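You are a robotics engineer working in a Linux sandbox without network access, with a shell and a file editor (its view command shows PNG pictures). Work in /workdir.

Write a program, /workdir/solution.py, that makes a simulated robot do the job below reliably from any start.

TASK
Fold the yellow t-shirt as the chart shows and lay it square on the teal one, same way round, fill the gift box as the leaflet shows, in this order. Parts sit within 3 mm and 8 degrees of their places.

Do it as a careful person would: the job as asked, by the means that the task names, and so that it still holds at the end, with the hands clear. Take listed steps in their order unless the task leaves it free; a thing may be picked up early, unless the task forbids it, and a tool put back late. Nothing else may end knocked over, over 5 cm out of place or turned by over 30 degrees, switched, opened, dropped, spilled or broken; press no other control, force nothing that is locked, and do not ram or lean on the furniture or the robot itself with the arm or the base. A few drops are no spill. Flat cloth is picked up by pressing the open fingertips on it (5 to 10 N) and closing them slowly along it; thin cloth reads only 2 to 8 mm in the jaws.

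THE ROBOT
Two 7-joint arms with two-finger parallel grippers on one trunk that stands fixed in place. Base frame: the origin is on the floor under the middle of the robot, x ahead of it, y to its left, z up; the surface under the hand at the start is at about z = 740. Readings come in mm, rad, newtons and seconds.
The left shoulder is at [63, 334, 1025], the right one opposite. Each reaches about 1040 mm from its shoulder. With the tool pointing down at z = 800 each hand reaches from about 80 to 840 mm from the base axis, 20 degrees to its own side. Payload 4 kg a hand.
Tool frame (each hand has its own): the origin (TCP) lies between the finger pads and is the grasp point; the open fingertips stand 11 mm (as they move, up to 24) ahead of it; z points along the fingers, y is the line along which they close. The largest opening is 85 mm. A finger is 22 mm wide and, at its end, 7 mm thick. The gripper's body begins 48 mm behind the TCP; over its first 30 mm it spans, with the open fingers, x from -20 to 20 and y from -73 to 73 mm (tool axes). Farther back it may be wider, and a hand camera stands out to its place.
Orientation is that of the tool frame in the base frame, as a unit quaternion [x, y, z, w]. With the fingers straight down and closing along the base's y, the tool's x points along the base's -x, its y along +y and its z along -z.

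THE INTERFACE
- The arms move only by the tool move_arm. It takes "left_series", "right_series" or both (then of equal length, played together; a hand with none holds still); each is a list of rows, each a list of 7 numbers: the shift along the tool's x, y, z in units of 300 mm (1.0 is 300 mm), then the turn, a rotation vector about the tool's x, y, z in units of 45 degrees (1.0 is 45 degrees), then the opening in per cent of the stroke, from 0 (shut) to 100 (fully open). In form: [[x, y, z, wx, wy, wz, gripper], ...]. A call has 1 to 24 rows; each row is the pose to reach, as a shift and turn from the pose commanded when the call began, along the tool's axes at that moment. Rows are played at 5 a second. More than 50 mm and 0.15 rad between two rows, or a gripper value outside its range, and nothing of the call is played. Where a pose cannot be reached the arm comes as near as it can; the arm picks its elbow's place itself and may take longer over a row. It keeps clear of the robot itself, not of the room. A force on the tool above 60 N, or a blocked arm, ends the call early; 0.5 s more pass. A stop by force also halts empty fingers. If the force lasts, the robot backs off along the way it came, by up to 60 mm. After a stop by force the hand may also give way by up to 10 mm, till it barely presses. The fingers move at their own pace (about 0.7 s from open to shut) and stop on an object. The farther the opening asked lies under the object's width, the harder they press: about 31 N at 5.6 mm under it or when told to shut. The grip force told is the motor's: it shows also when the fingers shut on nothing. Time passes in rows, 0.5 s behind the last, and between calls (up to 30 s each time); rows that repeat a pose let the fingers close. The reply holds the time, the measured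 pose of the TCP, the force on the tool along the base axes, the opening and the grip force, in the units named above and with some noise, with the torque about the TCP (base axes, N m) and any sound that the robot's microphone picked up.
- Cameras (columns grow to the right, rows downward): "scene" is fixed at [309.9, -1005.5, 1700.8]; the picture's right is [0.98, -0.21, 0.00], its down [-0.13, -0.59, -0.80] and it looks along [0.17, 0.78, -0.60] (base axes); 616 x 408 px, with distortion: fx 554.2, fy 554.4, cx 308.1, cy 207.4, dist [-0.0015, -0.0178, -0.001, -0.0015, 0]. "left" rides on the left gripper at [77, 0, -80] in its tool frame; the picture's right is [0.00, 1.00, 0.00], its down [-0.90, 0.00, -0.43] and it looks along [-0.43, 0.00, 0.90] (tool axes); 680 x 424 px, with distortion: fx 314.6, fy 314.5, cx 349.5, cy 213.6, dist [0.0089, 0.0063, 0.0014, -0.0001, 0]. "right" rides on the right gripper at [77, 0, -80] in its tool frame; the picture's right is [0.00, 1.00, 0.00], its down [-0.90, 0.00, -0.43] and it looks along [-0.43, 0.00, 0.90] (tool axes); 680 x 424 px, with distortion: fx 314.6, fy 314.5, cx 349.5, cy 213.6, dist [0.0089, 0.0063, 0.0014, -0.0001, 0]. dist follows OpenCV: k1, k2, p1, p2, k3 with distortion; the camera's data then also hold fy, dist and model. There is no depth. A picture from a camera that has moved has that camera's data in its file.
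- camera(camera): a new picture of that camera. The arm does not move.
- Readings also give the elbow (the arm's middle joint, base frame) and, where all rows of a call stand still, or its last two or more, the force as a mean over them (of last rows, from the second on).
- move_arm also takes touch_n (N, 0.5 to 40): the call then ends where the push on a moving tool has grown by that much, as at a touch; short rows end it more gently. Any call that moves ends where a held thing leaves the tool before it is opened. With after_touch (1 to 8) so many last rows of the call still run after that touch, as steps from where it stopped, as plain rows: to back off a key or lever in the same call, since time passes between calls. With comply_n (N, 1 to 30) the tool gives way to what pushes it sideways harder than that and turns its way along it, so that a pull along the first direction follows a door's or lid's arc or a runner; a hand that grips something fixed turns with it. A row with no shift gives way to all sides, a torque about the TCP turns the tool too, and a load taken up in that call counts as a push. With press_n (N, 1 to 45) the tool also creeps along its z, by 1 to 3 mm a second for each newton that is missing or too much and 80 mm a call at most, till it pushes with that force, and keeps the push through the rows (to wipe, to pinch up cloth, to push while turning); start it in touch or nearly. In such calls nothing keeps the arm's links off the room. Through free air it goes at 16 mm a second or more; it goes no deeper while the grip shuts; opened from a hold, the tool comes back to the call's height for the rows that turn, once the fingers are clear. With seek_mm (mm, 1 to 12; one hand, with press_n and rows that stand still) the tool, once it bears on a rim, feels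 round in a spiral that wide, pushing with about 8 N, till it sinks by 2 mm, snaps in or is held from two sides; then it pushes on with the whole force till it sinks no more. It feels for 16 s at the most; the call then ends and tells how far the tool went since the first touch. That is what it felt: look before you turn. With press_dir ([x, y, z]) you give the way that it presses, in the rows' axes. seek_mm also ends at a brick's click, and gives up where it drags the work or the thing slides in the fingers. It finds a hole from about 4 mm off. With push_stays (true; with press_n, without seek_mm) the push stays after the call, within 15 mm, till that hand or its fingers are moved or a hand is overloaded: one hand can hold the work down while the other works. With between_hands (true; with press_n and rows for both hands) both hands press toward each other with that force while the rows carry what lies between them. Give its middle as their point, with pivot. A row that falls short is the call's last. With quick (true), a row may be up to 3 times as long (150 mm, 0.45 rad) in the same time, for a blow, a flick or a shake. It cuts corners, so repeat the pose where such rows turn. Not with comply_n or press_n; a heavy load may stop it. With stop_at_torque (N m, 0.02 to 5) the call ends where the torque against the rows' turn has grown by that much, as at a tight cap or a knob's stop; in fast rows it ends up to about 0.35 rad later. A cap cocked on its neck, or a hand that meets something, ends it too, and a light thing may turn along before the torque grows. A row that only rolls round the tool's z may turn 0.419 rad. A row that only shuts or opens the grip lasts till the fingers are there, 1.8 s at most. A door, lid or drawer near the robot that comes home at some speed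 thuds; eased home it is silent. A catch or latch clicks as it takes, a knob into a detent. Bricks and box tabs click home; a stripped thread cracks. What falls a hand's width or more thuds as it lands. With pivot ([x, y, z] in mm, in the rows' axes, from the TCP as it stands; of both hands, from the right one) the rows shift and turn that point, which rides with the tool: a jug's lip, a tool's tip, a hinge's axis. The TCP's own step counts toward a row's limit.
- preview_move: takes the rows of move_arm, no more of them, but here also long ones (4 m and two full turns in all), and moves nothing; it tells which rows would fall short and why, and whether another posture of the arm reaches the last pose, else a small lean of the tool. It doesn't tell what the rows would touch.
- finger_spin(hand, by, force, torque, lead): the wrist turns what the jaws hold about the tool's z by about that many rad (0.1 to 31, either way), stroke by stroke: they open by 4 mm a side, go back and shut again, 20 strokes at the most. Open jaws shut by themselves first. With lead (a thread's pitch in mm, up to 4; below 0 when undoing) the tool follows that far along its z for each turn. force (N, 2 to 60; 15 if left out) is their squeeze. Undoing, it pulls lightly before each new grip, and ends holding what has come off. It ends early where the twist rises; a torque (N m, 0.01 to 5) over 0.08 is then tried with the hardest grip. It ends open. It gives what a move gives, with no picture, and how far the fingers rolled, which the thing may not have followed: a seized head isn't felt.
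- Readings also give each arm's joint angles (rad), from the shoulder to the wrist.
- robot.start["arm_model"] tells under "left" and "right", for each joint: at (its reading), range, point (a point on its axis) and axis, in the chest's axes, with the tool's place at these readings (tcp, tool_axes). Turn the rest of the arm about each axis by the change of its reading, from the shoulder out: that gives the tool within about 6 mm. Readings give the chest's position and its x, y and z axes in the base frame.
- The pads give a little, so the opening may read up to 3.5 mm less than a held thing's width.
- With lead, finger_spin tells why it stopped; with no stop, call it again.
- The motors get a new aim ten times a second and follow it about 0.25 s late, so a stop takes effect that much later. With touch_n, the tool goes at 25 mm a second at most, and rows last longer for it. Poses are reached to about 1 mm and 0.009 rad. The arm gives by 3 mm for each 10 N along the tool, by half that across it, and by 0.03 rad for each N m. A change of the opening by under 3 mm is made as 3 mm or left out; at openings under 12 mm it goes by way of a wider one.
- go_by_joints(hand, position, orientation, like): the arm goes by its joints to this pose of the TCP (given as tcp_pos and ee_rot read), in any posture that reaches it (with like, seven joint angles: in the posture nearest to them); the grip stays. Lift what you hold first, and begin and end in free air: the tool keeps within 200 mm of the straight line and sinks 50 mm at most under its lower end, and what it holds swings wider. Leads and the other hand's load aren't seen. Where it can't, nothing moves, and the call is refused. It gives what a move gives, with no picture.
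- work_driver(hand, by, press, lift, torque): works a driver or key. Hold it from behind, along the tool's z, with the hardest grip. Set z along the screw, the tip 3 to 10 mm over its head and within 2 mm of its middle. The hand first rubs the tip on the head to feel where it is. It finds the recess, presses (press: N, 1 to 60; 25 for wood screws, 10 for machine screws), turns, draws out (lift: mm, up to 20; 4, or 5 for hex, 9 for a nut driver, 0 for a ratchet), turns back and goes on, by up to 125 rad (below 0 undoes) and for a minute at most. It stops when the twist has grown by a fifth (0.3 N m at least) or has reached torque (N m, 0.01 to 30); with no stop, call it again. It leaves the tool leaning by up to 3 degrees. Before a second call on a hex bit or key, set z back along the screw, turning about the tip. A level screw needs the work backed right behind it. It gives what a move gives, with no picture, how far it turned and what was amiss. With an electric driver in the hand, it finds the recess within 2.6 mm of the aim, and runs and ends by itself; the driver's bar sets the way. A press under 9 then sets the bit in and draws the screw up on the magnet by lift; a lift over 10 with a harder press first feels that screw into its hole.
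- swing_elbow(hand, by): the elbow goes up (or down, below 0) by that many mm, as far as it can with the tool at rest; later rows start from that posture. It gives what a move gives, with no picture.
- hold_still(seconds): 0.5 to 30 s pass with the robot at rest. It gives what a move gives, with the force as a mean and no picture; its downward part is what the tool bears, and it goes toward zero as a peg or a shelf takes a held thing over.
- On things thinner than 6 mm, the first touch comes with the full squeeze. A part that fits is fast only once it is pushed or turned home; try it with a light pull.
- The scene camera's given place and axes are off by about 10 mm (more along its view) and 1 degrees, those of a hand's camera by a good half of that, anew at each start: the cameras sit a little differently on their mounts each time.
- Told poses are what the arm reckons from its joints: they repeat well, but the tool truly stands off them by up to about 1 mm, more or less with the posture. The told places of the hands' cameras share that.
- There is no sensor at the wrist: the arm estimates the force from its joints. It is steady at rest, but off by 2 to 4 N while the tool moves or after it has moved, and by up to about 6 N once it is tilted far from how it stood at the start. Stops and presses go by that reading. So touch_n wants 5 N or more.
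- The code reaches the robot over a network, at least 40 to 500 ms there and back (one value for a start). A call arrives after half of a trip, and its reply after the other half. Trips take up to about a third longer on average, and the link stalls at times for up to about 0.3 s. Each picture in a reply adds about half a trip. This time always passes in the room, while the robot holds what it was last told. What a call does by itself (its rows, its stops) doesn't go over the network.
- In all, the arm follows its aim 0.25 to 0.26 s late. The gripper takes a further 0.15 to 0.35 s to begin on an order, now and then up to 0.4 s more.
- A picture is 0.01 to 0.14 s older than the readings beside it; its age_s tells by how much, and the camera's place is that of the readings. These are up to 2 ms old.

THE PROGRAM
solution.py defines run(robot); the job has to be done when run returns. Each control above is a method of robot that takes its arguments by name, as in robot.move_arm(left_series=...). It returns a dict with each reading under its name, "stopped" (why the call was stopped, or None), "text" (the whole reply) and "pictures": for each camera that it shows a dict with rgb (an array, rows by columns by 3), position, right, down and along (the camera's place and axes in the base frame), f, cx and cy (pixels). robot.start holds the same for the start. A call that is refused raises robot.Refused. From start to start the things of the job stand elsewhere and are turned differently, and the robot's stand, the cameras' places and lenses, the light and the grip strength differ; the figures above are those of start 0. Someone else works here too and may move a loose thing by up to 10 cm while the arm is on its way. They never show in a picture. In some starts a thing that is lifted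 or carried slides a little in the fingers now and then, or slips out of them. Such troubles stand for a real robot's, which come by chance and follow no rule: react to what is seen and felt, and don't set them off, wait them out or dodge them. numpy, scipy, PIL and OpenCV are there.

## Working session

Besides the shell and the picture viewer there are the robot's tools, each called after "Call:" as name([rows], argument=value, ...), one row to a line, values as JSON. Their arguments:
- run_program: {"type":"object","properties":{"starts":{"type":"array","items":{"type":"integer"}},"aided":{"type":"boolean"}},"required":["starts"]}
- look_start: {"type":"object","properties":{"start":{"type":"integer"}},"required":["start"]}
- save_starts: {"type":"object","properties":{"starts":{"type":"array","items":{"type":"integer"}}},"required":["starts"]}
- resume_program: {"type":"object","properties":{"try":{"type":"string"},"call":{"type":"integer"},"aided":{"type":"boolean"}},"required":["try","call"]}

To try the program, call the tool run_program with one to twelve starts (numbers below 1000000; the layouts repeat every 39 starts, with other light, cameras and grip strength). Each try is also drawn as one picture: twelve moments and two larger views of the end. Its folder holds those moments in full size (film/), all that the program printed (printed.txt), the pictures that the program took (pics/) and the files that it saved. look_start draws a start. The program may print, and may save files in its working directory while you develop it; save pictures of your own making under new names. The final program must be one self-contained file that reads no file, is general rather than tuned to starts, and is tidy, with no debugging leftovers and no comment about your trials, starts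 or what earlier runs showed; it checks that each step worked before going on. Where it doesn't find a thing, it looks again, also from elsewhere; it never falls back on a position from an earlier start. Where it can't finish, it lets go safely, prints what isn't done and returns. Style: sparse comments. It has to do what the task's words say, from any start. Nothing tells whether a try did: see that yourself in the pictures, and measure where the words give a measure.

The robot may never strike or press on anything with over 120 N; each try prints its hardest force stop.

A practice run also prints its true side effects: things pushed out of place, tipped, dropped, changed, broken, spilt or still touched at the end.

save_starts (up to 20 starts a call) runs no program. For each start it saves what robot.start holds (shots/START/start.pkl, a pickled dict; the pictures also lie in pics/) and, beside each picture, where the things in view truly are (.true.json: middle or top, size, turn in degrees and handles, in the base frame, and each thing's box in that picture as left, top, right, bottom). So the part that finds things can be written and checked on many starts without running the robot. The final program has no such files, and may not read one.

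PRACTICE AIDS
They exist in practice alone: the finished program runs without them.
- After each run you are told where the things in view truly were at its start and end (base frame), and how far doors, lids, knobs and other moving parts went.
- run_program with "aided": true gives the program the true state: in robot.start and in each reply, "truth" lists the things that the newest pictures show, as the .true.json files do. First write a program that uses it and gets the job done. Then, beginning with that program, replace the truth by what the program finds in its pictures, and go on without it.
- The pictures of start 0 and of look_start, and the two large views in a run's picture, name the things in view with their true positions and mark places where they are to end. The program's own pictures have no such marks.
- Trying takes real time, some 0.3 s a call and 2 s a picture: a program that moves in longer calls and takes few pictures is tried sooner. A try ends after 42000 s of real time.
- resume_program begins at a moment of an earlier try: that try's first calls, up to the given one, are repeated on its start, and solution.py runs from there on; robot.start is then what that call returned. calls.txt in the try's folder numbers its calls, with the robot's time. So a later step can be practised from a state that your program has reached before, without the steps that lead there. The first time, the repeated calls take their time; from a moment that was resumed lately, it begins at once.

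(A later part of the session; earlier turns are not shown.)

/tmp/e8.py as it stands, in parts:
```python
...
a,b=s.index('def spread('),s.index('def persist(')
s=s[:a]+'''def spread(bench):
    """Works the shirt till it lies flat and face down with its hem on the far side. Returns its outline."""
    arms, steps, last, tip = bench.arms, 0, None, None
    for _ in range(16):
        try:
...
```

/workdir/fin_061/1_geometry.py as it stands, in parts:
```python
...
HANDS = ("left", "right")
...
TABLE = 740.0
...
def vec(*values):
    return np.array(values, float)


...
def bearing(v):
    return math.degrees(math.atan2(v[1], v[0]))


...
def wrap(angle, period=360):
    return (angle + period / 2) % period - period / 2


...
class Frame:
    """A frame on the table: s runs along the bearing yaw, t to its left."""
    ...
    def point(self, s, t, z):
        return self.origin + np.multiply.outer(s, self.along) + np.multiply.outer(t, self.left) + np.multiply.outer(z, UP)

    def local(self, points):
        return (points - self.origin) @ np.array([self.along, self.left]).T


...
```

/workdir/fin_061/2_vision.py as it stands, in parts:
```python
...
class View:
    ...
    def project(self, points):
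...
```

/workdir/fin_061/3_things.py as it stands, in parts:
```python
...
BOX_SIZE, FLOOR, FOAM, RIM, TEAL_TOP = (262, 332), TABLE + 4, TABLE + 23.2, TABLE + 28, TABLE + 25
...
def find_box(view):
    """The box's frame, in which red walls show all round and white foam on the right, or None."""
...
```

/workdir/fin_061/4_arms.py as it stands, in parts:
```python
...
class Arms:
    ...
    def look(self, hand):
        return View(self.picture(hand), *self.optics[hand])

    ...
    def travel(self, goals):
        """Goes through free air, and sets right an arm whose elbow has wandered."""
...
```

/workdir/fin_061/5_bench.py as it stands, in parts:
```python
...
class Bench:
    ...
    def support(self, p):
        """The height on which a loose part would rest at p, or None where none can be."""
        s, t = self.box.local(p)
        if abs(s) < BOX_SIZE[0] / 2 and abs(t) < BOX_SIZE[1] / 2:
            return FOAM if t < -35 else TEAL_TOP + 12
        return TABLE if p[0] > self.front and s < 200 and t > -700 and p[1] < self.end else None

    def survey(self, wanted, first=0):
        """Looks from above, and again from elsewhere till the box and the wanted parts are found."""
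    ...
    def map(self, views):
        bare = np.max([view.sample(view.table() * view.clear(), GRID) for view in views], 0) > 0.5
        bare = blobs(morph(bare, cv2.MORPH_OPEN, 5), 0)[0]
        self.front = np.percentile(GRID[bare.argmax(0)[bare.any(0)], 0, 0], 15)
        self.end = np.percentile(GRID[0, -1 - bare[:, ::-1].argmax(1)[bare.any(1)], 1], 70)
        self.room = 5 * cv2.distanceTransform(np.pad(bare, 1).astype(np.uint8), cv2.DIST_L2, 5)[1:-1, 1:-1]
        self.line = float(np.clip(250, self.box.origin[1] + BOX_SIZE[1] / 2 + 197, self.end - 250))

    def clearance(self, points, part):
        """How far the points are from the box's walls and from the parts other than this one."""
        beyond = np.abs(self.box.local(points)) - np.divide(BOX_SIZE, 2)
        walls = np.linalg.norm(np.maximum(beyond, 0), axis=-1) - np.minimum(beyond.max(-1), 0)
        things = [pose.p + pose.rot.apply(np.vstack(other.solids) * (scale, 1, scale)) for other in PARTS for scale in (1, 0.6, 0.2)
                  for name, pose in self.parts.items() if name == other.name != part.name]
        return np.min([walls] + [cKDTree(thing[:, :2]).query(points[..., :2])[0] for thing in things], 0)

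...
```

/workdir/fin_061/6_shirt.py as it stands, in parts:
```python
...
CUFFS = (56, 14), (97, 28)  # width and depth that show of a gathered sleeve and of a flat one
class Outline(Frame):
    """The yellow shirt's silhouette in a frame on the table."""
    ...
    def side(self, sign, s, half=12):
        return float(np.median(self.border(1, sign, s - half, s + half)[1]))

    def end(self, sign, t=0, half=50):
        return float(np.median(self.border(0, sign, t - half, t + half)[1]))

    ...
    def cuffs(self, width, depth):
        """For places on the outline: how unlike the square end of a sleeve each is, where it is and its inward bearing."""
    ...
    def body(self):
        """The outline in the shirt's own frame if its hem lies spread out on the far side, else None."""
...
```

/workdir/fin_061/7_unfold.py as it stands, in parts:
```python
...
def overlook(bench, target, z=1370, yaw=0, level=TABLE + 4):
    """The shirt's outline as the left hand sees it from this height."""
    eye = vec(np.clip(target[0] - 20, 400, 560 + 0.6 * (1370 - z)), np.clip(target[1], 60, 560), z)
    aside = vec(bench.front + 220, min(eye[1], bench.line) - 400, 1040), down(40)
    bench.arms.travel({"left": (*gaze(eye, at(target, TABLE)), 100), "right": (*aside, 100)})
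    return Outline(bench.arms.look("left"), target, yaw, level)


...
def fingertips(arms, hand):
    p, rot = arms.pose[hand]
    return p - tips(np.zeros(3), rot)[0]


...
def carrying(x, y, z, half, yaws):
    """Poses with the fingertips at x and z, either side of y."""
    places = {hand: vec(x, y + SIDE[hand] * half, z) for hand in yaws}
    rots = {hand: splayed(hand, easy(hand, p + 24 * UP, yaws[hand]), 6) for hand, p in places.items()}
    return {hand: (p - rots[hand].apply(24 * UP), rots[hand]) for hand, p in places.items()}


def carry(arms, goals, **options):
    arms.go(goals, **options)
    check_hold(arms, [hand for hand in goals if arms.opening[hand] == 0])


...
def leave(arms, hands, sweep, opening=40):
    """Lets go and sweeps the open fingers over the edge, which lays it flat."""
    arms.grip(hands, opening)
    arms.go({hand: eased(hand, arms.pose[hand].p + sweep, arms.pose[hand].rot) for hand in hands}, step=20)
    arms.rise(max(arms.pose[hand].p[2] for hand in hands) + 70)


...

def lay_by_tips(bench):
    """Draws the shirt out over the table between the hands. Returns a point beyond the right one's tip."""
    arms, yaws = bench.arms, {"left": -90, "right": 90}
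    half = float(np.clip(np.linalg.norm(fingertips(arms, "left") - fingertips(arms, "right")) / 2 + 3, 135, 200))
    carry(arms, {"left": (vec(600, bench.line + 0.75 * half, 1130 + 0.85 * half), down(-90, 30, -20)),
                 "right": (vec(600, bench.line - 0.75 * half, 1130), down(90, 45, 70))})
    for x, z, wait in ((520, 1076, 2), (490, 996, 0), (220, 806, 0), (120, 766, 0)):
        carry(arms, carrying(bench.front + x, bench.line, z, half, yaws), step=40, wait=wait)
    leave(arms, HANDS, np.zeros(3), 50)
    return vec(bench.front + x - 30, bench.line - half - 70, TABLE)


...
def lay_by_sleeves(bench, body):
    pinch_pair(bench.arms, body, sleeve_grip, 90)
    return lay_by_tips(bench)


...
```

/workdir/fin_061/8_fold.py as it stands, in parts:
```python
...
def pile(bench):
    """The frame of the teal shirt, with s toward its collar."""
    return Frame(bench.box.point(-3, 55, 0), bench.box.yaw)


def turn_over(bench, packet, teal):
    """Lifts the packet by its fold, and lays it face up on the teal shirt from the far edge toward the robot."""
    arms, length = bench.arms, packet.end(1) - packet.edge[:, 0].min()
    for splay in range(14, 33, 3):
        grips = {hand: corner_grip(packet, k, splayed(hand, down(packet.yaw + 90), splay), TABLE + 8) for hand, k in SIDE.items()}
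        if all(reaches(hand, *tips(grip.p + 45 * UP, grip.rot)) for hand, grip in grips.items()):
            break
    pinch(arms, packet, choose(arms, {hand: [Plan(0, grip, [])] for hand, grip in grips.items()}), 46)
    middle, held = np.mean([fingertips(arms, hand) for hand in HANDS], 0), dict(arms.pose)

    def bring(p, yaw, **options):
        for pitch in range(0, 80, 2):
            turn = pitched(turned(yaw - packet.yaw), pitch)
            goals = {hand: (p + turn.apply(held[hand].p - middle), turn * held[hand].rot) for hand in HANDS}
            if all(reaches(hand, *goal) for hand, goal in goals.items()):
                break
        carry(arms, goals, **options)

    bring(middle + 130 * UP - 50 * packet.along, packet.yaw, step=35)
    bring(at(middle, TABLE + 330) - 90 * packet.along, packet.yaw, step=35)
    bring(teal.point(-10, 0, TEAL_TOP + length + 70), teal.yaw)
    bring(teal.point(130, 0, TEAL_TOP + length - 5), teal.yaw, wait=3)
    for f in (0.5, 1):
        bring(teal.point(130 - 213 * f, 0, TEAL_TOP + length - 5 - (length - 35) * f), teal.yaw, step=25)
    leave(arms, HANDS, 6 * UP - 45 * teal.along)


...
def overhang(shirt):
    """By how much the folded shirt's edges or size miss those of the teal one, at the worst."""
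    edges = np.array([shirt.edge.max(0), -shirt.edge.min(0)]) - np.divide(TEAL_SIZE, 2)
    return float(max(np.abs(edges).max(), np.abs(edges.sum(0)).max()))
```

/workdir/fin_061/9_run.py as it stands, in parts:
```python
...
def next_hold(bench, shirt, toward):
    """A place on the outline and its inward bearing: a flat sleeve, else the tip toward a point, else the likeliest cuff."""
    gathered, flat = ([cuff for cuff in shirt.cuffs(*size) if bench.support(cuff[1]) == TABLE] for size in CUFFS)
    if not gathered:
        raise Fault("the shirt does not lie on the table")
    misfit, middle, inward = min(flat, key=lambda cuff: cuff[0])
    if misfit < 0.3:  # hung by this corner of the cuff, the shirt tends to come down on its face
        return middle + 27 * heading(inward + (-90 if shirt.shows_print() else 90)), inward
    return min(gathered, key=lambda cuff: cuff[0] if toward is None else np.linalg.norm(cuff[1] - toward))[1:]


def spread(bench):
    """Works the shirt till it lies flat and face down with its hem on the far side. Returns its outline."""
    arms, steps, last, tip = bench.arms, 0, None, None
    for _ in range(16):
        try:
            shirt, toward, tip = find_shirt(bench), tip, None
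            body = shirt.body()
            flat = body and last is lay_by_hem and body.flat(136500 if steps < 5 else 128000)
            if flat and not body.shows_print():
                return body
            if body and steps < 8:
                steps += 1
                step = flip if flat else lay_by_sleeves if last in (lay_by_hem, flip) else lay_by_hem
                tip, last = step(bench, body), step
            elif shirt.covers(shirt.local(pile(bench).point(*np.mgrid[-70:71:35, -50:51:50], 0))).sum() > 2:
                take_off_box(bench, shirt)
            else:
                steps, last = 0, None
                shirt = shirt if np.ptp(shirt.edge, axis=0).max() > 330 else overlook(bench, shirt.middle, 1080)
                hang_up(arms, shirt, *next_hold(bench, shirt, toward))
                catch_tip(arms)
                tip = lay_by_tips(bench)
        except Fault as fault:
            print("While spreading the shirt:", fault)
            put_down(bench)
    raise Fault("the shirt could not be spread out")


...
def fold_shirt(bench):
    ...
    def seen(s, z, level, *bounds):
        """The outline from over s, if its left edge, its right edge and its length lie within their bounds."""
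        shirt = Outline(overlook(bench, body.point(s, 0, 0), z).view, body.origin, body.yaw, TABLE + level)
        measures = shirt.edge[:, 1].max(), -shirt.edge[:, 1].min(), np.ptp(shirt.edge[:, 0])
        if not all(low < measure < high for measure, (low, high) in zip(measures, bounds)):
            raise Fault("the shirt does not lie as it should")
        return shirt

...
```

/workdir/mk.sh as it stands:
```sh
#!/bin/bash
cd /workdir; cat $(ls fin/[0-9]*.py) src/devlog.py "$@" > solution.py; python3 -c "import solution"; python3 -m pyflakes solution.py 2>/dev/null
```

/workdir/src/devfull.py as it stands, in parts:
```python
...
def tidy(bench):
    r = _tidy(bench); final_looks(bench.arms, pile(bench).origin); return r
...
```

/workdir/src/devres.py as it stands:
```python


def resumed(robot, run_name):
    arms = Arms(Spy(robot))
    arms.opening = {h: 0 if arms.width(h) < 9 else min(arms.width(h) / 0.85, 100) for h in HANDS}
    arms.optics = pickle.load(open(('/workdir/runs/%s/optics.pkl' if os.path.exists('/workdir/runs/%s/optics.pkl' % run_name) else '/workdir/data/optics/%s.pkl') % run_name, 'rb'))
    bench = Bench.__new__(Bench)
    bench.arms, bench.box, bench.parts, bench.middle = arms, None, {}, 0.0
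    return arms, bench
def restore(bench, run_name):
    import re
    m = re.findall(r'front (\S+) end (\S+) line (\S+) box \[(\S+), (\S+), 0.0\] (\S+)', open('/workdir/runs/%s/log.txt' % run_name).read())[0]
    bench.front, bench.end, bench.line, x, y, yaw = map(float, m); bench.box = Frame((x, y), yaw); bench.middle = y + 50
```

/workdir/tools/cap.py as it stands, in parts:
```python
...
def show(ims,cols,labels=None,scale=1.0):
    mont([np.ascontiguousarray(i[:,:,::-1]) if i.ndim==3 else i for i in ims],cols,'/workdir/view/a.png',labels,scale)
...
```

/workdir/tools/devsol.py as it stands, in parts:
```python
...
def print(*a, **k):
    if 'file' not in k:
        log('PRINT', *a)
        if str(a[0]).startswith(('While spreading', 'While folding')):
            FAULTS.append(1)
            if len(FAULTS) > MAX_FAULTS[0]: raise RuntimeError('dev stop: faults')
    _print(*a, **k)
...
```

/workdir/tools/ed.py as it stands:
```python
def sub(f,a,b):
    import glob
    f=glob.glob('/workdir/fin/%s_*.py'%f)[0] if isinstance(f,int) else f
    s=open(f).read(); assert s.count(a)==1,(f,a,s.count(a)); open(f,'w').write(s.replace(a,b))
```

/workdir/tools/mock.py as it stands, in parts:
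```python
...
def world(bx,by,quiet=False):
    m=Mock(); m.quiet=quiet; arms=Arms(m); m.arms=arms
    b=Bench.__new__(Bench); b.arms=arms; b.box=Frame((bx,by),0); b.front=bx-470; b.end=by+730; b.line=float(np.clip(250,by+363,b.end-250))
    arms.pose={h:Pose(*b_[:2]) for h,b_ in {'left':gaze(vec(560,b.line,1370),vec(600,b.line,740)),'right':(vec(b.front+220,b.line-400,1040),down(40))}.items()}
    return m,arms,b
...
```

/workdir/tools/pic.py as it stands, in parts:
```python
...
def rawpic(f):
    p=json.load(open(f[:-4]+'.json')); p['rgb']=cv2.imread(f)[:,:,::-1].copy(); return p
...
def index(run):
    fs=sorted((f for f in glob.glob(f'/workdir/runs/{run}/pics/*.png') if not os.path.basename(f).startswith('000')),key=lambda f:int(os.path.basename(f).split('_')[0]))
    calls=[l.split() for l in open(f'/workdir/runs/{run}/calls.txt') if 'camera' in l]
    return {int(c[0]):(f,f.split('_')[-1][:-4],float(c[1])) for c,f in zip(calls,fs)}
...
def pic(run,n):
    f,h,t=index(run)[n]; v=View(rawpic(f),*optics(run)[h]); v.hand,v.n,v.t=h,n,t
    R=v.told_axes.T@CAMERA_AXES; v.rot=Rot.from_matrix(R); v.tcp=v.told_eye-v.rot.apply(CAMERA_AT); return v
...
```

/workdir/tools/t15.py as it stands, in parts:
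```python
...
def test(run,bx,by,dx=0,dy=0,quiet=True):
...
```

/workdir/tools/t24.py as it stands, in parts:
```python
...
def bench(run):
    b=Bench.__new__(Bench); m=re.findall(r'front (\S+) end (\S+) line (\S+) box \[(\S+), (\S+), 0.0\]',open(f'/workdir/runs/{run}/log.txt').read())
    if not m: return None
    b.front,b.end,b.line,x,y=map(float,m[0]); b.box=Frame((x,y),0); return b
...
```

View /workdir/view/a.png

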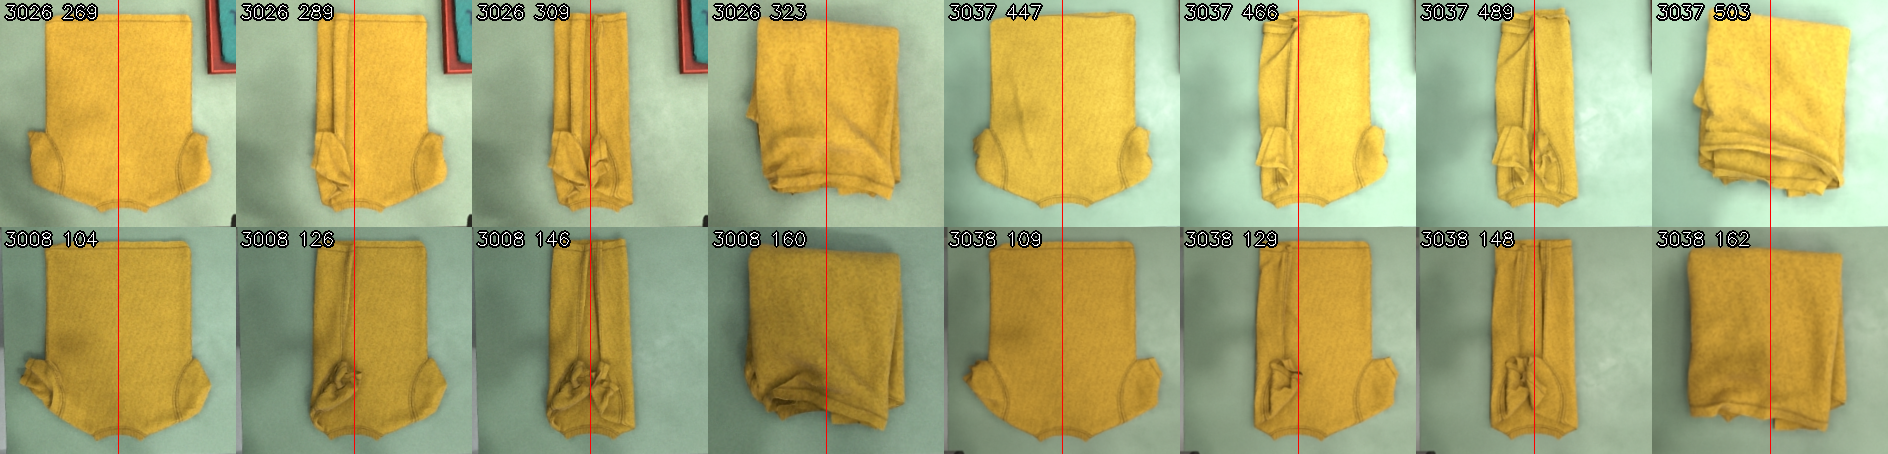

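```bash
cd /workdir; cat > tools/t60.py <<'EOF'
exec(open('/workdir/tools/pic.py').read().split("\nif __name__")[0])
for run in sorted(sum([glob.glob('/workdir/runs/%s*'%a) for a in sys.argv[1:]],[])):
    run=os.path.basename(run); I=index(run); out=[]; last=None; seen=miss=0; gaps=[]
    for n,(f,h,t) in list(I.items())[5:]:
        p=json.load(open(f[:-4]+'.json'))['position']
        if last is None or h=='left' and (1365<p[2]<1375 or 1146<p[2]<1154 or 1077<p[2]<1083) and n<700:
            v=pic(run,n); b=find_box(v); seen+=bool(b); miss+=not b
            if b and (last is None or np.linalg.norm(b.origin-last.origin)>9):
                out.append('%d%s%d:(%d,%d,%.0f)'%(n,h[0],p[2],*b.origin[:2],b.yaw)); last=last or b
            if h=='left' and p[2]>1360 and last.origin[1]>-140:
                try:
                    o=Outline(v,p,0).body()
                    if o: gaps.append(round(last.local(o.point(190,o.side(-1,190),0))[1]-166))
                except Fault: pass
    print(run,seen,miss,' '.join(out),gaps,flush=True)
EOF
(python3 tools/t60.py 046 054 > /tmp/a.txt &  python3 tools/t60.py 060 061 > /tmp/b.txt; wait); cat /tmp/a.txt /tmp/b.txt
```

```text
046_start1018 7 2 11r1378:(718,-130,0) [76, 47, 47]
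046_start1020 1 8 11r1375:(716,-228,0) []
046_start1022 26 2 11r1379:(721,-128,-0) [46, 52, 116, 77, 103, 51, 102, 51, 107, 51, 115, 46, 46]
046_start1025 7 2 11r1379:(669,-179,0) []
046_start1028 7 2 11r1379:(718,-80,0) [55, 26, 26]
046_start1031 1 0 11r1379:(669,-79,-0) []
046_start1032 7 2 11r1379:(721,-129,0) [124, 48, 48]
046_start1033 7 2 11r1380:(670,-180,0) []
046_start1034 5 6 11r1380:(718,-178,0) []
046_start1035 15 2 11r1379:(671,-125,-0) [118, 46, 104, 43, 43]
054_start1039 1 8 11r1379:(719,-231,-0) []
054_start1040 20 3 11r1379:(669,-180,0) []
054_start1041 7 2 11r1379:(720,-129,-0) [82, 48, 48]
054_start1044 11 2 11r1379:(668,-80,-0) [119, 31, 31]
054_start1045 7 2 11r1379:(718,-129,0) [99, 43, 43]
054_start1046 7 2 11r1379:(668,-80,0) [40, 32, 32]
054_start1047 7 2 11r1379:(669,-180,-0) []
054_start1050 7 2 11r1380:(668,-180,0) []
054_start1051 7 2 11r1379:(716,-179,0) []
054_start1052 2 7 11r1379:(670,-231,0) 117l1369:(665,-218,0) []
060_start3004 11 2 11r1379:(669,-129,0) [115, 50, 49]
060_start3005 6 3 11r1380:(769,-178,-0) []
060_start3006 1 8 11r1379:(720,-229,0) []
060_start3008 1 8 11r1379:(769,-279,-0) []
060_start3010 7 2 11r1380:(669,-179,0) []
060_start3012 11 2 11r1380:(719,-80,0) [42, 27, 68, 45, 27, 28]
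060_start3013 11 2 11r1379:(718,-78,0) [71, 31, 84, 32, 22, 22]
060_start3015 1 12 11r1379:(668,-376,0) []
060_start3016 4 5 11r1379:(765,-177,0) []
060_start3018 7 2 11r1379:(667,-30,0) [59, 33, 32]
060_start3019 7 2 11r1379:(668,-81,0) [113, 37, 39]
060_start3025 14 3 11r1379:(719,-127,0) [100, 116, 47, 47]
061_start3003 7 2 11r1379:(720,-129,-0) 102l1369:(704,-129,-1) [53, 44, 43]
061_start3008 1 8 11r1379:(769,-278,-0) []
061_start3009 1 8 11r1379:(718,-230,0) []
061_start3019 10 3 11r1379:(668,-80,-0) [86, 32, 33]
061_start3020 11 2 11r1379:(670,-81,-0) [36, 40, 94, 93, 33, 32]
061_start3024 7 2 11r1379:(669,-130,-0) [85, 48, 47]
061_start3026 11 2 11r1379:(767,-77,0) [86, 30, 30]
061_start3027 4 5 11r1379:(768,-177,0) []
061_start3031 5 4 11r1379:(767,-179,0) []
061_start3032 26 8 11r1379:(718,-30,-0) 195l1369:(698,-4,3) 211l1370:(698,-4,3) 213l1369:(696,-7,3) 236l1369:(697,-7,3) 252l1369:(689,138,-1) 279l1370:(693,137,-1) 310l1369:(654,147,7) 330l1369:(658,171,7) 361l1368:(657,170,7) 375l1370:(667,170,5) 406l1369:(668,170,4) 416l1366:(668,171,5) 434l1367:(654,218,2) 466l1369:(655,218,2) 496l1369:(653,219,3) 528l1368:(653,219,2) 558l1369:(653,220,3) 634l1368:(653,220,3) 666l1369:(663,285,-1) [43, 29, 11, 1, 27, 21, 22]
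061_start3037 17 2 11r1379:(766,-179,0) 174l1369:(755,-178,0) 382l1369:(755,-178,0) []
061_start3038 1 8 11r1379:(669,-280,-0) []
```

```bash
cd /workdir; cat > /tmp/t.py <<'EOF'
exec(open('/workdir/tools/t15.py').read().split("if __name__=='__main__':\n    for bx")[0])
for bx in (670,720,770):
    for by in (-30,-15,0,20,85):
        test('030_start12',bx,by)
EOF
python3 /tmp/t.py 2>&1 | cut -c1-200 | awk '/REACH|GAP/{c[$1 $2 $3]++; if(c[$1 $2 $3]>1) next} !/REACH|GAP/{delete c} {print}'; sed -n 294,310p runs/061_start3032/calls.txt
```

```text
670 -30 0 0 l-61/0 r58/4 | l0/24 r59/52 | l0/0 r0/12 | l104/12 r29/36 | l89/14 r89/14 | pat 15
670 -15 0 0 l-61/0 r58/8 | l0/24 r59/56 | l0/12 r0/16 | l104/12 r29/40 | l89/14 r89/14 | pat 18
  REACH follow<fold_hem<<lambda><persist<fold_shirt<test right [684.7 304.5 850.1] 729
670 0 0 0 l-61/0 r58/12 | l0/0 r59/64 | l0/12 r0/20 | l104/12 r29/40 | l89/14 r89/14 | pat 18
670 20 0 0 l-61/0 r58/12 | FAULT the shirt cannot be reached where it lies
  REACH carry<lay_by_tips<spread<fold_shirt<test left [ 600.  598. 1300.] 744
670 85 0 0 l-61/0 r58/20 | FAULT the shirt cannot be reached where it lies
720 -30 0 0 l-61/0 r58/12 | l0/12 r59/56 | l0/0 r0/28 | l104/12 r29/40 | l89/14 r89/14 | pat 24
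720 -15 0 0 l-61/0 r58/16 | l0/12 r59/60 | l0/12 r0/20 | l104/12 r29/44 | l89/17 r89/17 | pat 24
  REACH follow<fold_hem<<lambda><persist<fold_shirt<test right [708.5 303.8 849.8] 729
720 0 0 0 l-61/0 r58/16 | l0/0 r59/64 | l0/12 r0/28 | l104/12 r29/44 | l89/20 r89/20 | pat 27
720 20 0 0 l-61/0 r58/20 | FAULT the shirt cannot be reached where it lies
  REACH carry<lay_by_tips<spread<fold_shirt<test left [ 600.  598. 1300.] 744
720 85 0 0 l-61/0 r58/28 | FAULT the shirt cannot be reached where it lies
770 -30 0 0 l-61/0 r58/20 | l0/16 r59/56 | l0/4 r0/32 | l104/12 r29/44 | l89/17 r89/17 | pat 33
770 -15 0 0 l-61/0 r58/20 | l0/4 r59/64 | l0/12 r0/24 | l104/4 r29/48 | l89/20 r89/20 | pat 33
770 0 0 0 l-61/0 r58/24 | FAULT the shirt cannot be reached where it lies
770 20 0 0 l-61/0 r58/24 | FAULT the shirt cannot be reached where it lies
  REACH carry<lay_by_tips<spread<fold_shirt<test left [ 600.  598. 1300.] 744
770 85 0 0 l-61/0 r58/36 | FAULT the shirt cannot be reached where it lies
294 562.3 s camera
295 565.5 s move_arm
296 567.2 s move_arm
297 570.7 s move_arm
298 574.8 s move_arm
299 576.3 s move_arm
300 581.4 s move_arm
301 584.6 s go_by_joints
302 587.9 s move_arm
303 591.6 s move_arm
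304 593.9 s move_arm
305 594.7 s move_arm
306 596.0 s move_arm
307 599.6 s move_arm
308 603.6 s go_by_joints
309 606.2 s go_by_joints
310 606.4 s camera
```

```bash
cd /workdir; python3 - <<'EOF'
exec(open('/workdir/tools/ed.py').read())
sub(5,'''        self.line = float(np.clip(250, self.box.origin[1] + BOX_SIZE[1] / 2 + 197, self.end - 250))

    def clearance(self, points, part):
        """How far the points are from the box's walls and from the parts other than this one."""
        beyond = np.abs(self.box.local(points)) - np.divide(BOX_SIZE, 2)
        walls = np.linalg.norm(np.maximum(beyond, 0), axis=-1) - np.minimum(beyond.max(-1), 0)
''','''        wall = self.box.origin[1] + BOX_SIZE[1] / 2
        self.line = float(np.clip(250, np.clip(340, wall + 195, wall + 212), self.end - 250))

    def watch(self, view):
        """Measures the box anew if this view shows it elsewhere."""
        box, poses = find_box(view), dict(self.arms.pose)
        if box and np.linalg.norm(box.origin - self.box.origin) > 18:
            self.survey([])
            self.arms.travel(poses)

    def from_walls(self, points):
        beyond = np.abs(self.box.local(points)) - np.divide(BOX_SIZE, 2)
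        return np.linalg.norm(np.maximum(beyond, 0), axis=-1) - np.minimum(beyond.max(-1), 0)

    def clearance(self, points, part):
        """How far the points are from the box's walls and from the parts other than this one."""
''')
sub(5,"return np.min([walls] + [cKDTree","return np.min([self.from_walls(points)] + [cKDTree")
sub(7,'''    return Outline(bench.arms.look("left"), target, yaw, level)
''','''    view = bench.arms.look("left")
    bench.watch(view)
    return Outline(view, target, yaw, level)


def cramped(bench, body):
    """Whether the box leaves no room for a finger beside the hem's right corner."""
    s = body.end(1) - 30
    return bench.box.local(body.point(s, body.side(-1, s), 0))[1] < BOX_SIZE[1] / 2 + 18
''')
sub(7,'''def lay_by_tips(bench):
    """Draws the shirt out over the table between the hands. Returns a point beyond the right one's tip."""
    arms, yaws = bench.arms, {"left": -90, "right": 90}''','''def lay_by_tips(bench, aside=0):
    """Draws the shirt out over the table between the hands. Returns a point beyond the right one's tip."""
    arms, y, yaws = bench.arms, bench.line + aside, {"left": -90, "right": 90}''')
sub(7,"vec(600, bench.line + 0.75 * half,","vec(600, y + 0.75 * half,")
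sub(7,"vec(600, bench.line - 0.75 * half,","vec(600, y - 0.75 * half,")
sub(7,'''        carry(arms, carrying(bench.front + x, bench.line, z, half, yaws), step=40, wait=wait)
    leave(arms, HANDS, np.zeros(3), 50)
    return vec(bench.front + x - 30, bench.line - half - 70, TABLE)''','''        carry(arms, carrying(bench.front + x, y, z, half, yaws), step=40, wait=wait)
    leave(arms, HANDS, np.zeros(3), 50)
    return vec(bench.front + x - 30, y - half - 70, TABLE)''')
sub(7,'''    return lay_by_tips(bench)
''','''    middle = np.mean([fingertips(bench.arms, hand) for hand in HANDS], 0)
    return lay_by_tips(bench, np.clip(body.local(middle)[1], -30, 30))
''')
sub(8,'''    middle, held = np.mean([fingertips(arms, hand) for hand in HANDS], 0), dict(arms.pose)
''','''    left, right = (fingertips(arms, hand) for hand in HANDS)
    middle, held = (left + right) / 2, dict(arms.pose)
    slant = np.clip(wrap(bearing(left - right) - 90 - packet.yaw), -9, 9)  # a slanted fold makes the packet hang askew
    lane = Frame(teal.point(-83, 0, 0), teal.yaw - 0.8 * slant)
''')
sub(8,'''    bring(teal.point(-10, 0, TEAL_TOP + length + 70), teal.yaw)
    bring(teal.point(130, 0, TEAL_TOP + length - 5), teal.yaw, wait=3)
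    for f in (0.5, 1):
        bring(teal.point(130 - 213 * f, 0, TEAL_TOP + length - 5 - (length - 35) * f), teal.yaw, step=25)
''','''    bring(lane.point(73, 0, TEAL_TOP + length + 70), lane.yaw)
    bring(lane.point(213, 0, TEAL_TOP + length - 5), lane.yaw, wait=3)
    for f in (0.5, 0):
        bring(lane.point(213 * f, 0, TEAL_TOP + 30 + (length - 35) * f), lane.yaw, step=25)
''')
sub(9,'''    gathered, flat = ([cuff for cuff in shirt.cuffs(*size) if bench.support(cuff[1]) == TABLE] for size in CUFFS)
''','''    gathered, flat = ([cuff for cuff in shirt.cuffs(*size) if bench.support(cuff[1]) == TABLE and bench.from_walls(cuff[1]) > 32]
                      for size in CUFFS)
''')
sub(9,'''            flat = body and last is lay_by_hem and''','''            free = body and not cramped(bench, body)
            flat = free and last is lay_by_hem and''')
sub(9,"step = flip if flat else lay_by_sleeves if last in (lay_by_hem, flip) else lay_by_hem","step = flip if flat else lay_by_hem if free and last not in (lay_by_hem, flip) else lay_by_sleeves")
sub(9,"        if not all(low < measure < high for","        if cramped(bench, shirt) or not all(low < measure < high for")
EOF
sed -i 's/b.line=float(np.clip(250,by+363,b.end-250))/b.line=float(np.clip(250,np.clip(340,by+361,by+378),b.end-250)); b.watch=lambda v:None/' tools/mock.py
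cat > /tmp/t.py <<'EOF'
exec(open('/workdir/tools/t15.py').read().split("if __name__=='__main__':\n    for bx")[0])
for bx,bys in ((670,(-380,-80,-30)),(720,(-30,)),(770,(-280,-80))):
    for by in bys:
        test('030_start12',bx,by); test('030_start0',bx,by,15,15)
EOF
python3 /tmp/t.py 2>&1 | cut -c1-200 | awk '/REACH|GAP/{c[$1 $2 $3]++; if(c[$1 $2 $3]>1) next} !/REACH|GAP/{delete c} {print}'
cat > /tmp/u.py <<'EOF'
exec(open('/workdir/tools/mock.py').read())
exec(open('/workdir/tools/pic.py').read().split("\nif __name__")[0].split("\n",1)[1])
Outline.change=lambda *a:0
ims=[];lab=[]
for run,n,bx,by in (('061_start3032',125,720,-30),('061_start3032',168,720,-30),('061_start3032',185,720,-30),('061_start3032',211,698,-4)):
    m,arms,b=world(bx,by,True); m.pic=rawpic(index(run)[n][0]); v=pic(run,n); body=Outline(v,v.eye,0).body()
    _l=lay_by_tips; im=v.rgb.copy()
    def lay_by_tips(bench,aside):
        print(n,'line',b.line,'cramped',cramped(b,body),'aside',aside)
        for h in HANDS: cv2.circle(im,tuple(v.project(fingertips(arms,h)).astype(int).tolist()),3,(255,0,0),1)
        return _l(bench,aside)
    lay_by_sleeves(b,body); lay_by_tips=_l; ims.append(im[20:320,200:520]); lab.append(str(n))
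show(ims,4,lab,1.3)
for r in pickle.load(open('/workdir/data/skew.pkl','rb')):
    if abs(r['ds'])>9 or r['ds']<-3:
      for bx,by in ((r['bx'],r['by']),):
        run=r['run']; I=index(run); last=r['calls'][0]; P={n:json.load(open(f[:-4]+'.json'))['position'] for n,(f,h,t) in I.items()}
        ov=[n for n in I if I[n][1]=='left' and 1365<P[n][2]<1375 and n<last][-3:]
        body=Outline(pic(run,ov[0]),P[ov[0]],0).body(); pk=Outline(pic(run,last),body.origin,body.yaw,754)
        m,arms,b=world(bx,by,run!='061_start3037'); m.pic=rawpic(I[last][0]); print(run,r['ds']); turn_over(b,pk,pile(b))
EOF
rm -f view/a.png; python3 /tmp/u.py | cut -c1-220
```

```text
670 -380 0 0 l-61/0 r58/0 | l0/0 r44/44 | l0/12 r0/0 | l89/24 r29/12 | l89/14 r89/14 | pat 0
670 -380 15 15 l-57/0 r62/0 | l0/24 r29/48 | l0/12 r0/0 | l89/24 r29/12 | l89/14 r89/14 | pat 0
670 -80 0 0 l-61/0 r58/0 | l0/36 r59/44 | l0/0 r0/0 | l104/12 r29/32 | l89/14 r89/14 | pat 12
670 -80 15 15 l-57/0 r62/12 | l0/24 r59/44 | l0/0 r0/12 | l104/12 r29/36 | l89/14 r89/14 | pat 12
  REACH follow<fold_hem<<lambda><persist<fold_shirt<test right [686.  282.2 850.3] 728
670 -30 0 0 l-61/0 r58/8 | l0/12 r59/56 | l0/0 r0/12 | l104/12 r29/36 | l89/14 r89/14 | pat 15
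670 -30 15 15 l-57/0 r62/16 | l0/12 r59/56 | l0/12 r0/28 | l104/12 r29/40 | l89/17 r89/17 | pat 15
  REACH follow<fold_hem<<lambda><persist<fold_shirt<test right [709.7 281.5 850.1] 729
720 -30 0 0 l-61/0 r58/12 | l0/12 r59/56 | l0/12 r0/16 | l104/12 r29/40 | l89/14 r89/14 | pat 24
  REACH follow<fold_hem<<lambda><persist<fold_shirt<test right [717.6 294.8 847.5] 728
720 -30 15 15 l-57/0 r62/24 | l0/0 r59/60 | l0/12 r0/32 | l104/12 r29/44 | l89/20 r89/20 | pat 24
770 -280 0 0 l-61/0 r58/4 | l0/28 r44/44 | l0/12 r0/12 | l104/12 r29/28 | l89/14 r89/14 | pat 18
770 -280 15 15 l-57/0 r62/16 | l0/20 r44/44 | l0/12 r0/24 | l104/12 r29/28 | l89/14 r89/14 | pat 18
770 -80 0 0 l-61/0 r58/16 | l0/12 r59/48 | l0/4 r0/20 | l104/12 r29/40 | l89/14 r89/14 | pat 27
770 -80 15 15 l-57/0 r62/28 | l0/16 r59/52 | l0/20 r0/20 | l104/16 r29/44 | l89/17 r89/17 | pat 27
125 line 340.0 cramped False aside 2.9999999999999885
168 line 340.0 cramped True aside 13.033333333333365
185 line 340.0 cramped True aside 11.033333333333273
211 line 357.0 cramped True aside -10.733333333333304
046_start1022 -3.920888444443662
054_start1039 9.422586861846588
060_start3008 12.0270242444636
061_start3008 12.071935077441825
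061_start3019 10.449711080100597
061_start3026 12.192500814810701
061_start3037 19.257559466270344
pinch<turn_over 12 [('l', [559.0, 307.0, 819.0], 89, 14), ('r', [537.0, 173.0, 819.0], 89, 14)] gap 39
nip<pinch<turn_over 3 [('l', [559.0, 307.0, 774.0], 89, 14), ('r', [537.0, 173.0, 774.0], 89, 14)] gap 39
nip<pinch<turn_over 4 [('l', [544.0, 307.0, 774.0], 89, 14), ('r', [522.0, 173.0, 774.0], 89, 14)] gap 39
nip<pinch<turn_over 1 [('l', [544.0, 307.0, 780.0], 89, 14), ('r', [522.0, 173.0, 780.0], 89, 14)] gap 39
carry<bring<turn_over 4 [('l', [494.0, 308.0, 910.0], 89, 14), ('r', [472.0, 175.0, 910.0], 89, 14)] gap 39
carry<bring<turn_over 6 [('l', [454.0, 309.0, 1096.0], 89, 14), ('r', [433.0, 176.0, 1096.0], 89, 14)] gap 39
carry<bring<turn_over 11 [('l', [746.0, -51.0, 1076.0], 92, 31), ('r', [742.0, -186.0, 1074.0], 99, 28)] gap 39
carry<bring<turn_over 7 [('l', [879.0, -37.0, 998.0], 90, 45), ('r', [876.0, -172.0, 995.0], 101, 42)] gap 39
carry<bring<turn_over 6 [('l', [783.0, -48.0, 911.0], 93, 24), ('r', [779.0, -183.0, 910.0], 98, 21)] gap 39
carry<bring<turn_over 6 [('l', [685.0, -58.0, 821.0], 96, 14), ('r', [681.0, -194.0, 821.0], 96, 14)] gap 39
grip<leave<turn_over 1 [('l', [685.0, -58.0, 821.0], 96, 14), ('r', [681.0, -194.0, 821.0], 96, 14)] gap 39
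leave<turn_over 3 [('l', [640.0, -58.0, 827.0], 96, 14), ('r', [636.0, -194.0, 827.0], 96, 14)] gap 39
rise<leave<turn_over 2 [('l', [640.0, -58.0, 897.0], 96, 14), ('r', [636.0, -194.0, 897.0], 96, 14)] gap 39
```

View /workdir/view/a.png

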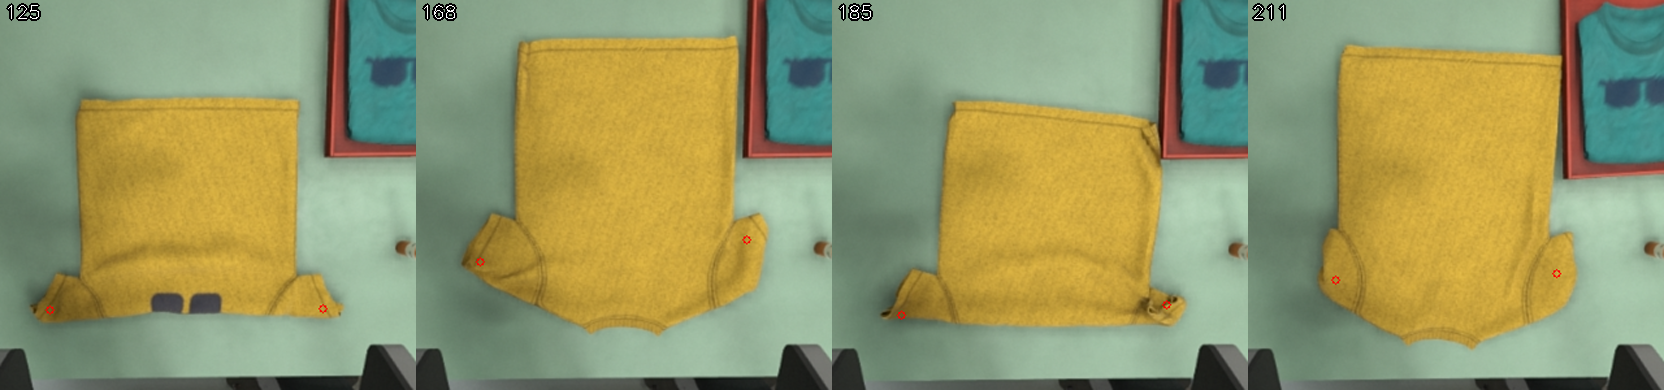

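```bash
cd /workdir; cat src/devlog.py | head -70; cat > src/d62.py <<'EOF'


def run(robot):
    MAX_TIME[0] = 800
    arms, bench = resumed(robot, '061_start3032')
    bench.middle = 20
    bench.survey([])
    fold_shirt(bench)
    print('overhang', overhang(tidy(bench)))
EOF
./mk.sh src/devfull.py src/devres.py src/d62.py
```

```text
# ---- development logging ----
import time, pickle, os
T0 = time.time()
SAVED = []
def log(*a):
    with open('log.txt', 'a') as f:
        print(*[np.round(x, 1).tolist() if isinstance(x, np.ndarray) else round(float(x), 2) if isinstance(x, (float, np.floating)) else x for x in a], file=f)
_print = print
def print(*a, **k):
    if 'file' not in k:
        log('PRINT', *a)
        if str(a[0]).startswith(('While spreading', 'While folding')):
            FAULTS.append(1)
            if len(FAULTS) > MAX_FAULTS[0]: raise RuntimeError('dev stop: faults')
    _print(*a, **k)
FAULTS = []; MAX_FAULTS = [2]; MAX_TIME = [4000]
def caller():
    import sys
    f = sys._getframe(2); out = []
    while f and len(out) < 2:
        if f.f_code.co_name not in ('go', 'move', 'shift', 'grip', 'look', 'wrapped', '<listcomp>', '<dictcomp>', 'play', 'picture'): out.append('%s:%d' % (f.f_code.co_name, f.f_lineno))
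        f = f.f_back
    return '<'.join(out)
LAST = {}; CALLS = [0]; TRUTH = {}
class Spy:
    def __init__(self, robot):
        self.robot, self.start, self.Refused = robot, robot.start, robot.Refused
        for t in robot.start.get('truth', []): TRUTH[t['name']] = t
    def __getattr__(self, name):
        def wrapped(**k):
            if time.time() - T0 > MAX_TIME[0]: raise RuntimeError('dev stop: time')
            try:
                r = getattr(self.robot, name)(**k)
            except self.Refused as e:
                log('REFUSED', name, caller(), str(e)[:200]); raise
            CALLS[0] += 1
            LAST.update({x: r[x] for x in r if x.startswith(('left_', 'right_', 'time_s'))})
            for t in r.get('truth', []): TRUTH[t['name']] = t
            if name == 'preview_move':
                log(CALLS[0], 'preview', r['text'][:160].replace('\n', ' ')); return r
            s = '%d t%.0f r%.0f %s %s' % (CALLS[0], LAST.get('time_s', 0), time.time() - T0, name[:4], caller())
            if name == 'camera':
                p = dict(r['pictures'][k['camera']]); p['rgb'] = cv2.imencode('.png', p['rgb'])[1]
                os.makedirs('cap', exist_ok=True)
                pickle.dump((k['camera'], caller(), p, r.get('truth'), dict(LAST)), open('cap/%03d.pkl' % CALLS[0], 'wb'))
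                log(s, k['camera']); return r
            for h in HANDS:
                if h + '_series' in k or k.get('hand') == h:
                    s += ' | %s %s F%s w%.1f g%.0f' % (h[0], np.round(r[h + '_tcp_pos'], 1).tolist(), np.round(r[h + '_contact_force']).astype(int).tolist(), r[h + '_gripper_width'], r[h + '_grasp_force'])
                    s += ' e%.0f' % r[h + '_elbow'][2]
                    if r[h + '_elbow'][2] < 1000: s += ' !!LOW'
            extra = [l for l in r['text'].split('\n') if l and not l.startswith(('left_', 'right_', 'time_s', 'chest', 'left joints', 'right joints'))]
            if r['stopped'] or 'out of reach' in r['text'] or 'seek_mm' in k or 'sound' in r['text']: s += ' !! %s' % ' / '.join(extra)[:400]
            log(s)
            return r
        return wrapped
def traced(name, show):
    f = globals()[name]
    def wrapped(*a, **k):
        r = f(*a, **k); log('   ', name, *show(r, *a)); return r
    globals()[name] = wrapped
def _true(part):
    t = [t for n, t in TRUTH.items() if part.name in n]
    return np.array(t[0]['centre']) if t else np.zeros(3)
traced('find_part', lambda r, v, part, *a: (part.name, r[0] and r[0].p, 'err', r[0] and r[0].p - _true(part), r[0] and standing(r[0]), r[1]))
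traced('fit_box', lambda r, *a: (r[0].origin, r[0].yaw, r[1]))
traced('find_box', lambda r, *a: (r.origin, r.yaw) if r else (None,))
traced('mount_error', lambda r, *a: (np.degrees(r[:3]), r[3:]))
```

Call:
resume_program(try="061_start3032", call=184, aided=true)

```text
start 3032: the program crashed; ended at 364 s after 0 calls; force stops 0; side effects: none; picture: runs/062_start3032/film.png
truly, at the start (base frame, mm): yellow t-shirt middle [695.0, 474.0, 761.0], its own corners (two of the hem, then the upper outer ends) [[660.0, 463.0, 751.0], [685.0, 475.0, 741.0], [727.0, 428.0, 741.0], [608.0, 519.0, 741.0]], the middle of its top edge [722.0, 527.0, 743.0], 22% lying open; small glasses case middle [542.0, 70.0, 759.0], turned 2.0 degrees; strap tin middle [495.0, -226.0, 757.0], turned 71.0 degrees; lens mist bottle middle [533.0, -100.0, 783.0], turned 115.0 degrees; sun stick middle [453.0, 13.0, 771.0], turned -19.0 degrees; wipes box middle [535.0, 233.0, 770.0], turned 14.0 degrees; gift box middle [720.0, -30.0, 754.0], turned -90.0 degrees; folded teal t-shirt middle [717.0, 25.0, 754.0], turned -90.0 degrees; blue cloth middle [666.0, -292.0, 762.0], its own corners [[679.0, -345.0, 740.0], [778.0, -297.0, 740.0], [721.0, -346.0, 771.0], [630.0, -225.0, 740.0]], 20% lying open
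truly, at the end (base frame, mm): yellow t-shirt middle [456.0, 302.0, 747.0], its own corners (two of the hem, then the upper outer ends) [[671.0, 436.0, 749.0], [632.0, 154.0, 760.0], [384.0, 98.0, 754.0], [362.0, 544.0, 761.0]], the middle of its top edge [427.0, 308.0, 742.0], 74% lying open; small glasses case middle [411.0, -347.0, 759.0], turned -92.0 degrees; strap tin middle [495.0, -226.0, 757.0], turned 71.0 degrees; lens mist bottle middle [533.0, -100.0, 783.0], turned 115.0 degrees; sun stick middle [453.0, 13.0, 771.0], turned -19.0 degrees; wipes box middle [440.0, -90.0, 770.0], turned 82.0 degrees; gift box middle [720.0, -30.0, 754.0], turned -90.0 degrees; folded teal t-shirt middle [717.0, 25.0, 754.0], turned -90.0 degrees; blue cloth middle [666.0, -292.0, 762.0], its own corners [[679.0, -345.0, 740.0], [778.0, -297.0, 740.0], [721.0, -346.0, 771.0], [630.0, -225.0, 740.0]], 20% lying open
Traceback (most recent call last):
  File "solution.py", line 1830, in run
    bench.survey([])
    ~~~~~~~~~~~~^^^^
  File "solution.py", line 701, in survey
    self.arms.travel(self.lookouts(x, aside))
    ~~~~~~~~~~~~~~~~^^^^^^^^^^^^^^^^^^^^^^^^^
  File "solution.py", line 639, in travel
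    self.go(goals, wait=1)
    ~~~~~~~^^^^^^^^^^^^^^^
  File "solution.py", line 608, in go
    return self.play({hand: [(*pose, end[2]) for pose in between(hand, self.pose[hand], end, n)] + [end] * wait
           ~~~~~~~~~^^^^^^^^^^^^^^^^^^^^^^^^^^^^^^^^^^^^^^^^^^^^^^^^^^^^^^^^^^^^^^^^^^^^^^^^^^^^^^^^^^^^^^^^^^^
  File "solution.py", line 589, in play
    self.state = self.robot.move_arm(**self.series(piece), **options)
                 ~~~~~~~~~~~~~~~~~~~^^^^^^^^^^^^^^^^^^^^^^^^^^^^^^^^^
  File "solution.py", line 1730, in wrapped
    if time.time() - T0 > MAX_TIME[0]: raise RuntimeError('dev stop: time')
                                       ^^^^^^^^^^^^^^^^^^^^^^^^^^^^^^^^^^^^
RuntimeError: dev stop: time
```

```bash
cd /workdir; sed -i 's/MAX_TIME\[0\] = 800/MAX_TIME[0] = time.time() - T0 + 4200/' src/d62.py; ./mk.sh src/devfull.py src/devres.py src/d62.py
```

```text
(no output)
```

Call:
resume_program(try="061_start3032", call=184, aided=true)

```text
start 3032: the program crashed; ended at 492 s after 64 calls; force stops 0; side effects: gb case is still touched; gb tee is still touched; picture: runs/063_start3032/film.png
truly, at the start (base frame, mm): yellow t-shirt middle [695.0, 474.0, 761.0], its own corners (two of the hem, then the upper outer ends) [[660.0, 463.0, 751.0], [685.0, 475.0, 741.0], [727.0, 428.0, 741.0], [608.0, 519.0, 741.0]], the middle of its top edge [722.0, 527.0, 743.0], 22% lying open; small glasses case middle [542.0, 70.0, 759.0], turned 2.0 degrees; strap tin middle [495.0, -226.0, 757.0], turned 71.0 degrees; lens mist bottle middle [533.0, -100.0, 783.0], turned 115.0 degrees; sun stick middle [453.0, 13.0, 771.0], turned -19.0 degrees; wipes box middle [535.0, 233.0, 770.0], turned 14.0 degrees; gift box middle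 [720.0, -30.0, 754.0], turned -90.0 degrees; folded teal t-shirt middle [717.0, 25.0, 754.0], turned -90.0 degrees; blue cloth middle [666.0, -292.0, 762.0], its own corners [[679.0, -345.0, 740.0], [778.0, -297.0, 740.0], [721.0, -346.0, 771.0], [630.0, -225.0, 740.0]], 20% lying open
truly, at the end (base frame, mm): yellow t-shirt middle [474.0, -119.0, 757.0], its own corners (two of the hem, then the upper outer ends) [[666.0, 32.0, 775.0], [660.0, -259.0, 747.0], [383.0, -260.0, 752.0], [359.0, 59.0, 749.0]], the middle of its top edge [461.0, -123.0, 757.0], 64% lying open; small glasses case middle [411.0, -298.0, 759.0], turned -96.0 degrees; wipes box middle [358.0, -78.0, 752.0], turned 76.0 degrees; blue cloth middle [627.0, -298.0, 755.0], its own corners [[662.0, -346.0, 740.0], [755.0, -288.0, 740.0], [662.0, -333.0, 780.0], [589.0, -240.0, 740.0]], 22% lying open; folded teal t-shirt middle [717.0, 25.0, 754.0], turned -90.0 degrees; gift box middle [720.0, -30.0, 754.0], turned -90.0 degrees
: the held thing left the tool; the commanded pose is now the measured one
While spreading the shirt: stopped in row 1 (right hand): the held thing left the tool; the commanded pose is now the measured one
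Traceback (most recent call last):
  File "solution.py", line 1624, in spread
    tip, last = step(bench, body), step
                ~~~~^^^^^^^^^^^^^
  File "solution.py", line 1367, in lay_by_sleeves
    pinch_pair(bench.arms, body, sleeve_grip, 90)
    ~~~~~~~~~~^^^^^^^^^^^^^^^^^^^^^^^^^^^^^^^^^^^
  File "solution.py", line 1363, in pinch_pair
    pinch(arms, body, choose(arms, options))
    ~~~~~^^^^^^^^^^^^^^^^^^^^^^^^^^^^^^^^^^^
  File "solution.py", line 1239, in pinch
    nip(arms, grips, opening)
    ~~~^^^^^^^^^^^^^^^^^^^^^^
  File "solution.py", line 1229, in nip
    arms.shift(grips, 6 * UP)
    ~~~~~~~~~~^^^^^^^^^^^^^^^
  File "solution.py", line 615, in shift
    return self.go({hand: (self.pose[hand].p + by, None, opening) for hand in hands}, **options)
           ~~~~~~~^^^^^^^^^^^^^^^^^^^^^^^^^^^^^^^^^^^^^^^^^^^^^^^^^^^^^^^^^^^^^^^^^^^^^^^^^^^^^^
  File "solution.py", line 608, in go
    return self.play({hand: [(*pose, end[2]) for pose in between(hand, self.pose[hand], end, n)] + [end] * wait
           ~~~~~~~~~^^^^^^^^^^^^^^^^^^^^^^^^^^^^^^^^^^^^^^^^^^^^^^^^^^^^^^^^^^^^^^^^^^^^^^^^^^^^^^^^^^^^^^^^^^^
  File "solution.py", line 595, in play
    raise Fault(trouble)
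<run_path>.Fault: stopped in row 1 (right hand): the held thing left the tool; the commanded pose is now the measured one

During handling of the above exception, another exception occurred:

Traceback (most recent call last):
  File "solution.py", line 1831, in run
    fold_shirt(bench)
    ~~~~~~~~~~^^^^^^^
  File "solution.py", line 1651, in fold_shirt
    body = spread(bench)
  File "solution.py", line 1634, in spread
    print("While spreading the shirt:", fault)
    ~~~~~^^^^^^^^^^^^^^^^^^^^^^^^^^^^^^^^^^^^^
  File "solution.py", line 1713, in print
    if len(FAULTS) > MAX_FAULTS[0]: raise RuntimeError('dev stop: faults')
                                    ^^^^^^^^^^^^^^^^^^^^^^^^^^^^^^^^^^^^^^
RuntimeError: dev stop: faults
```

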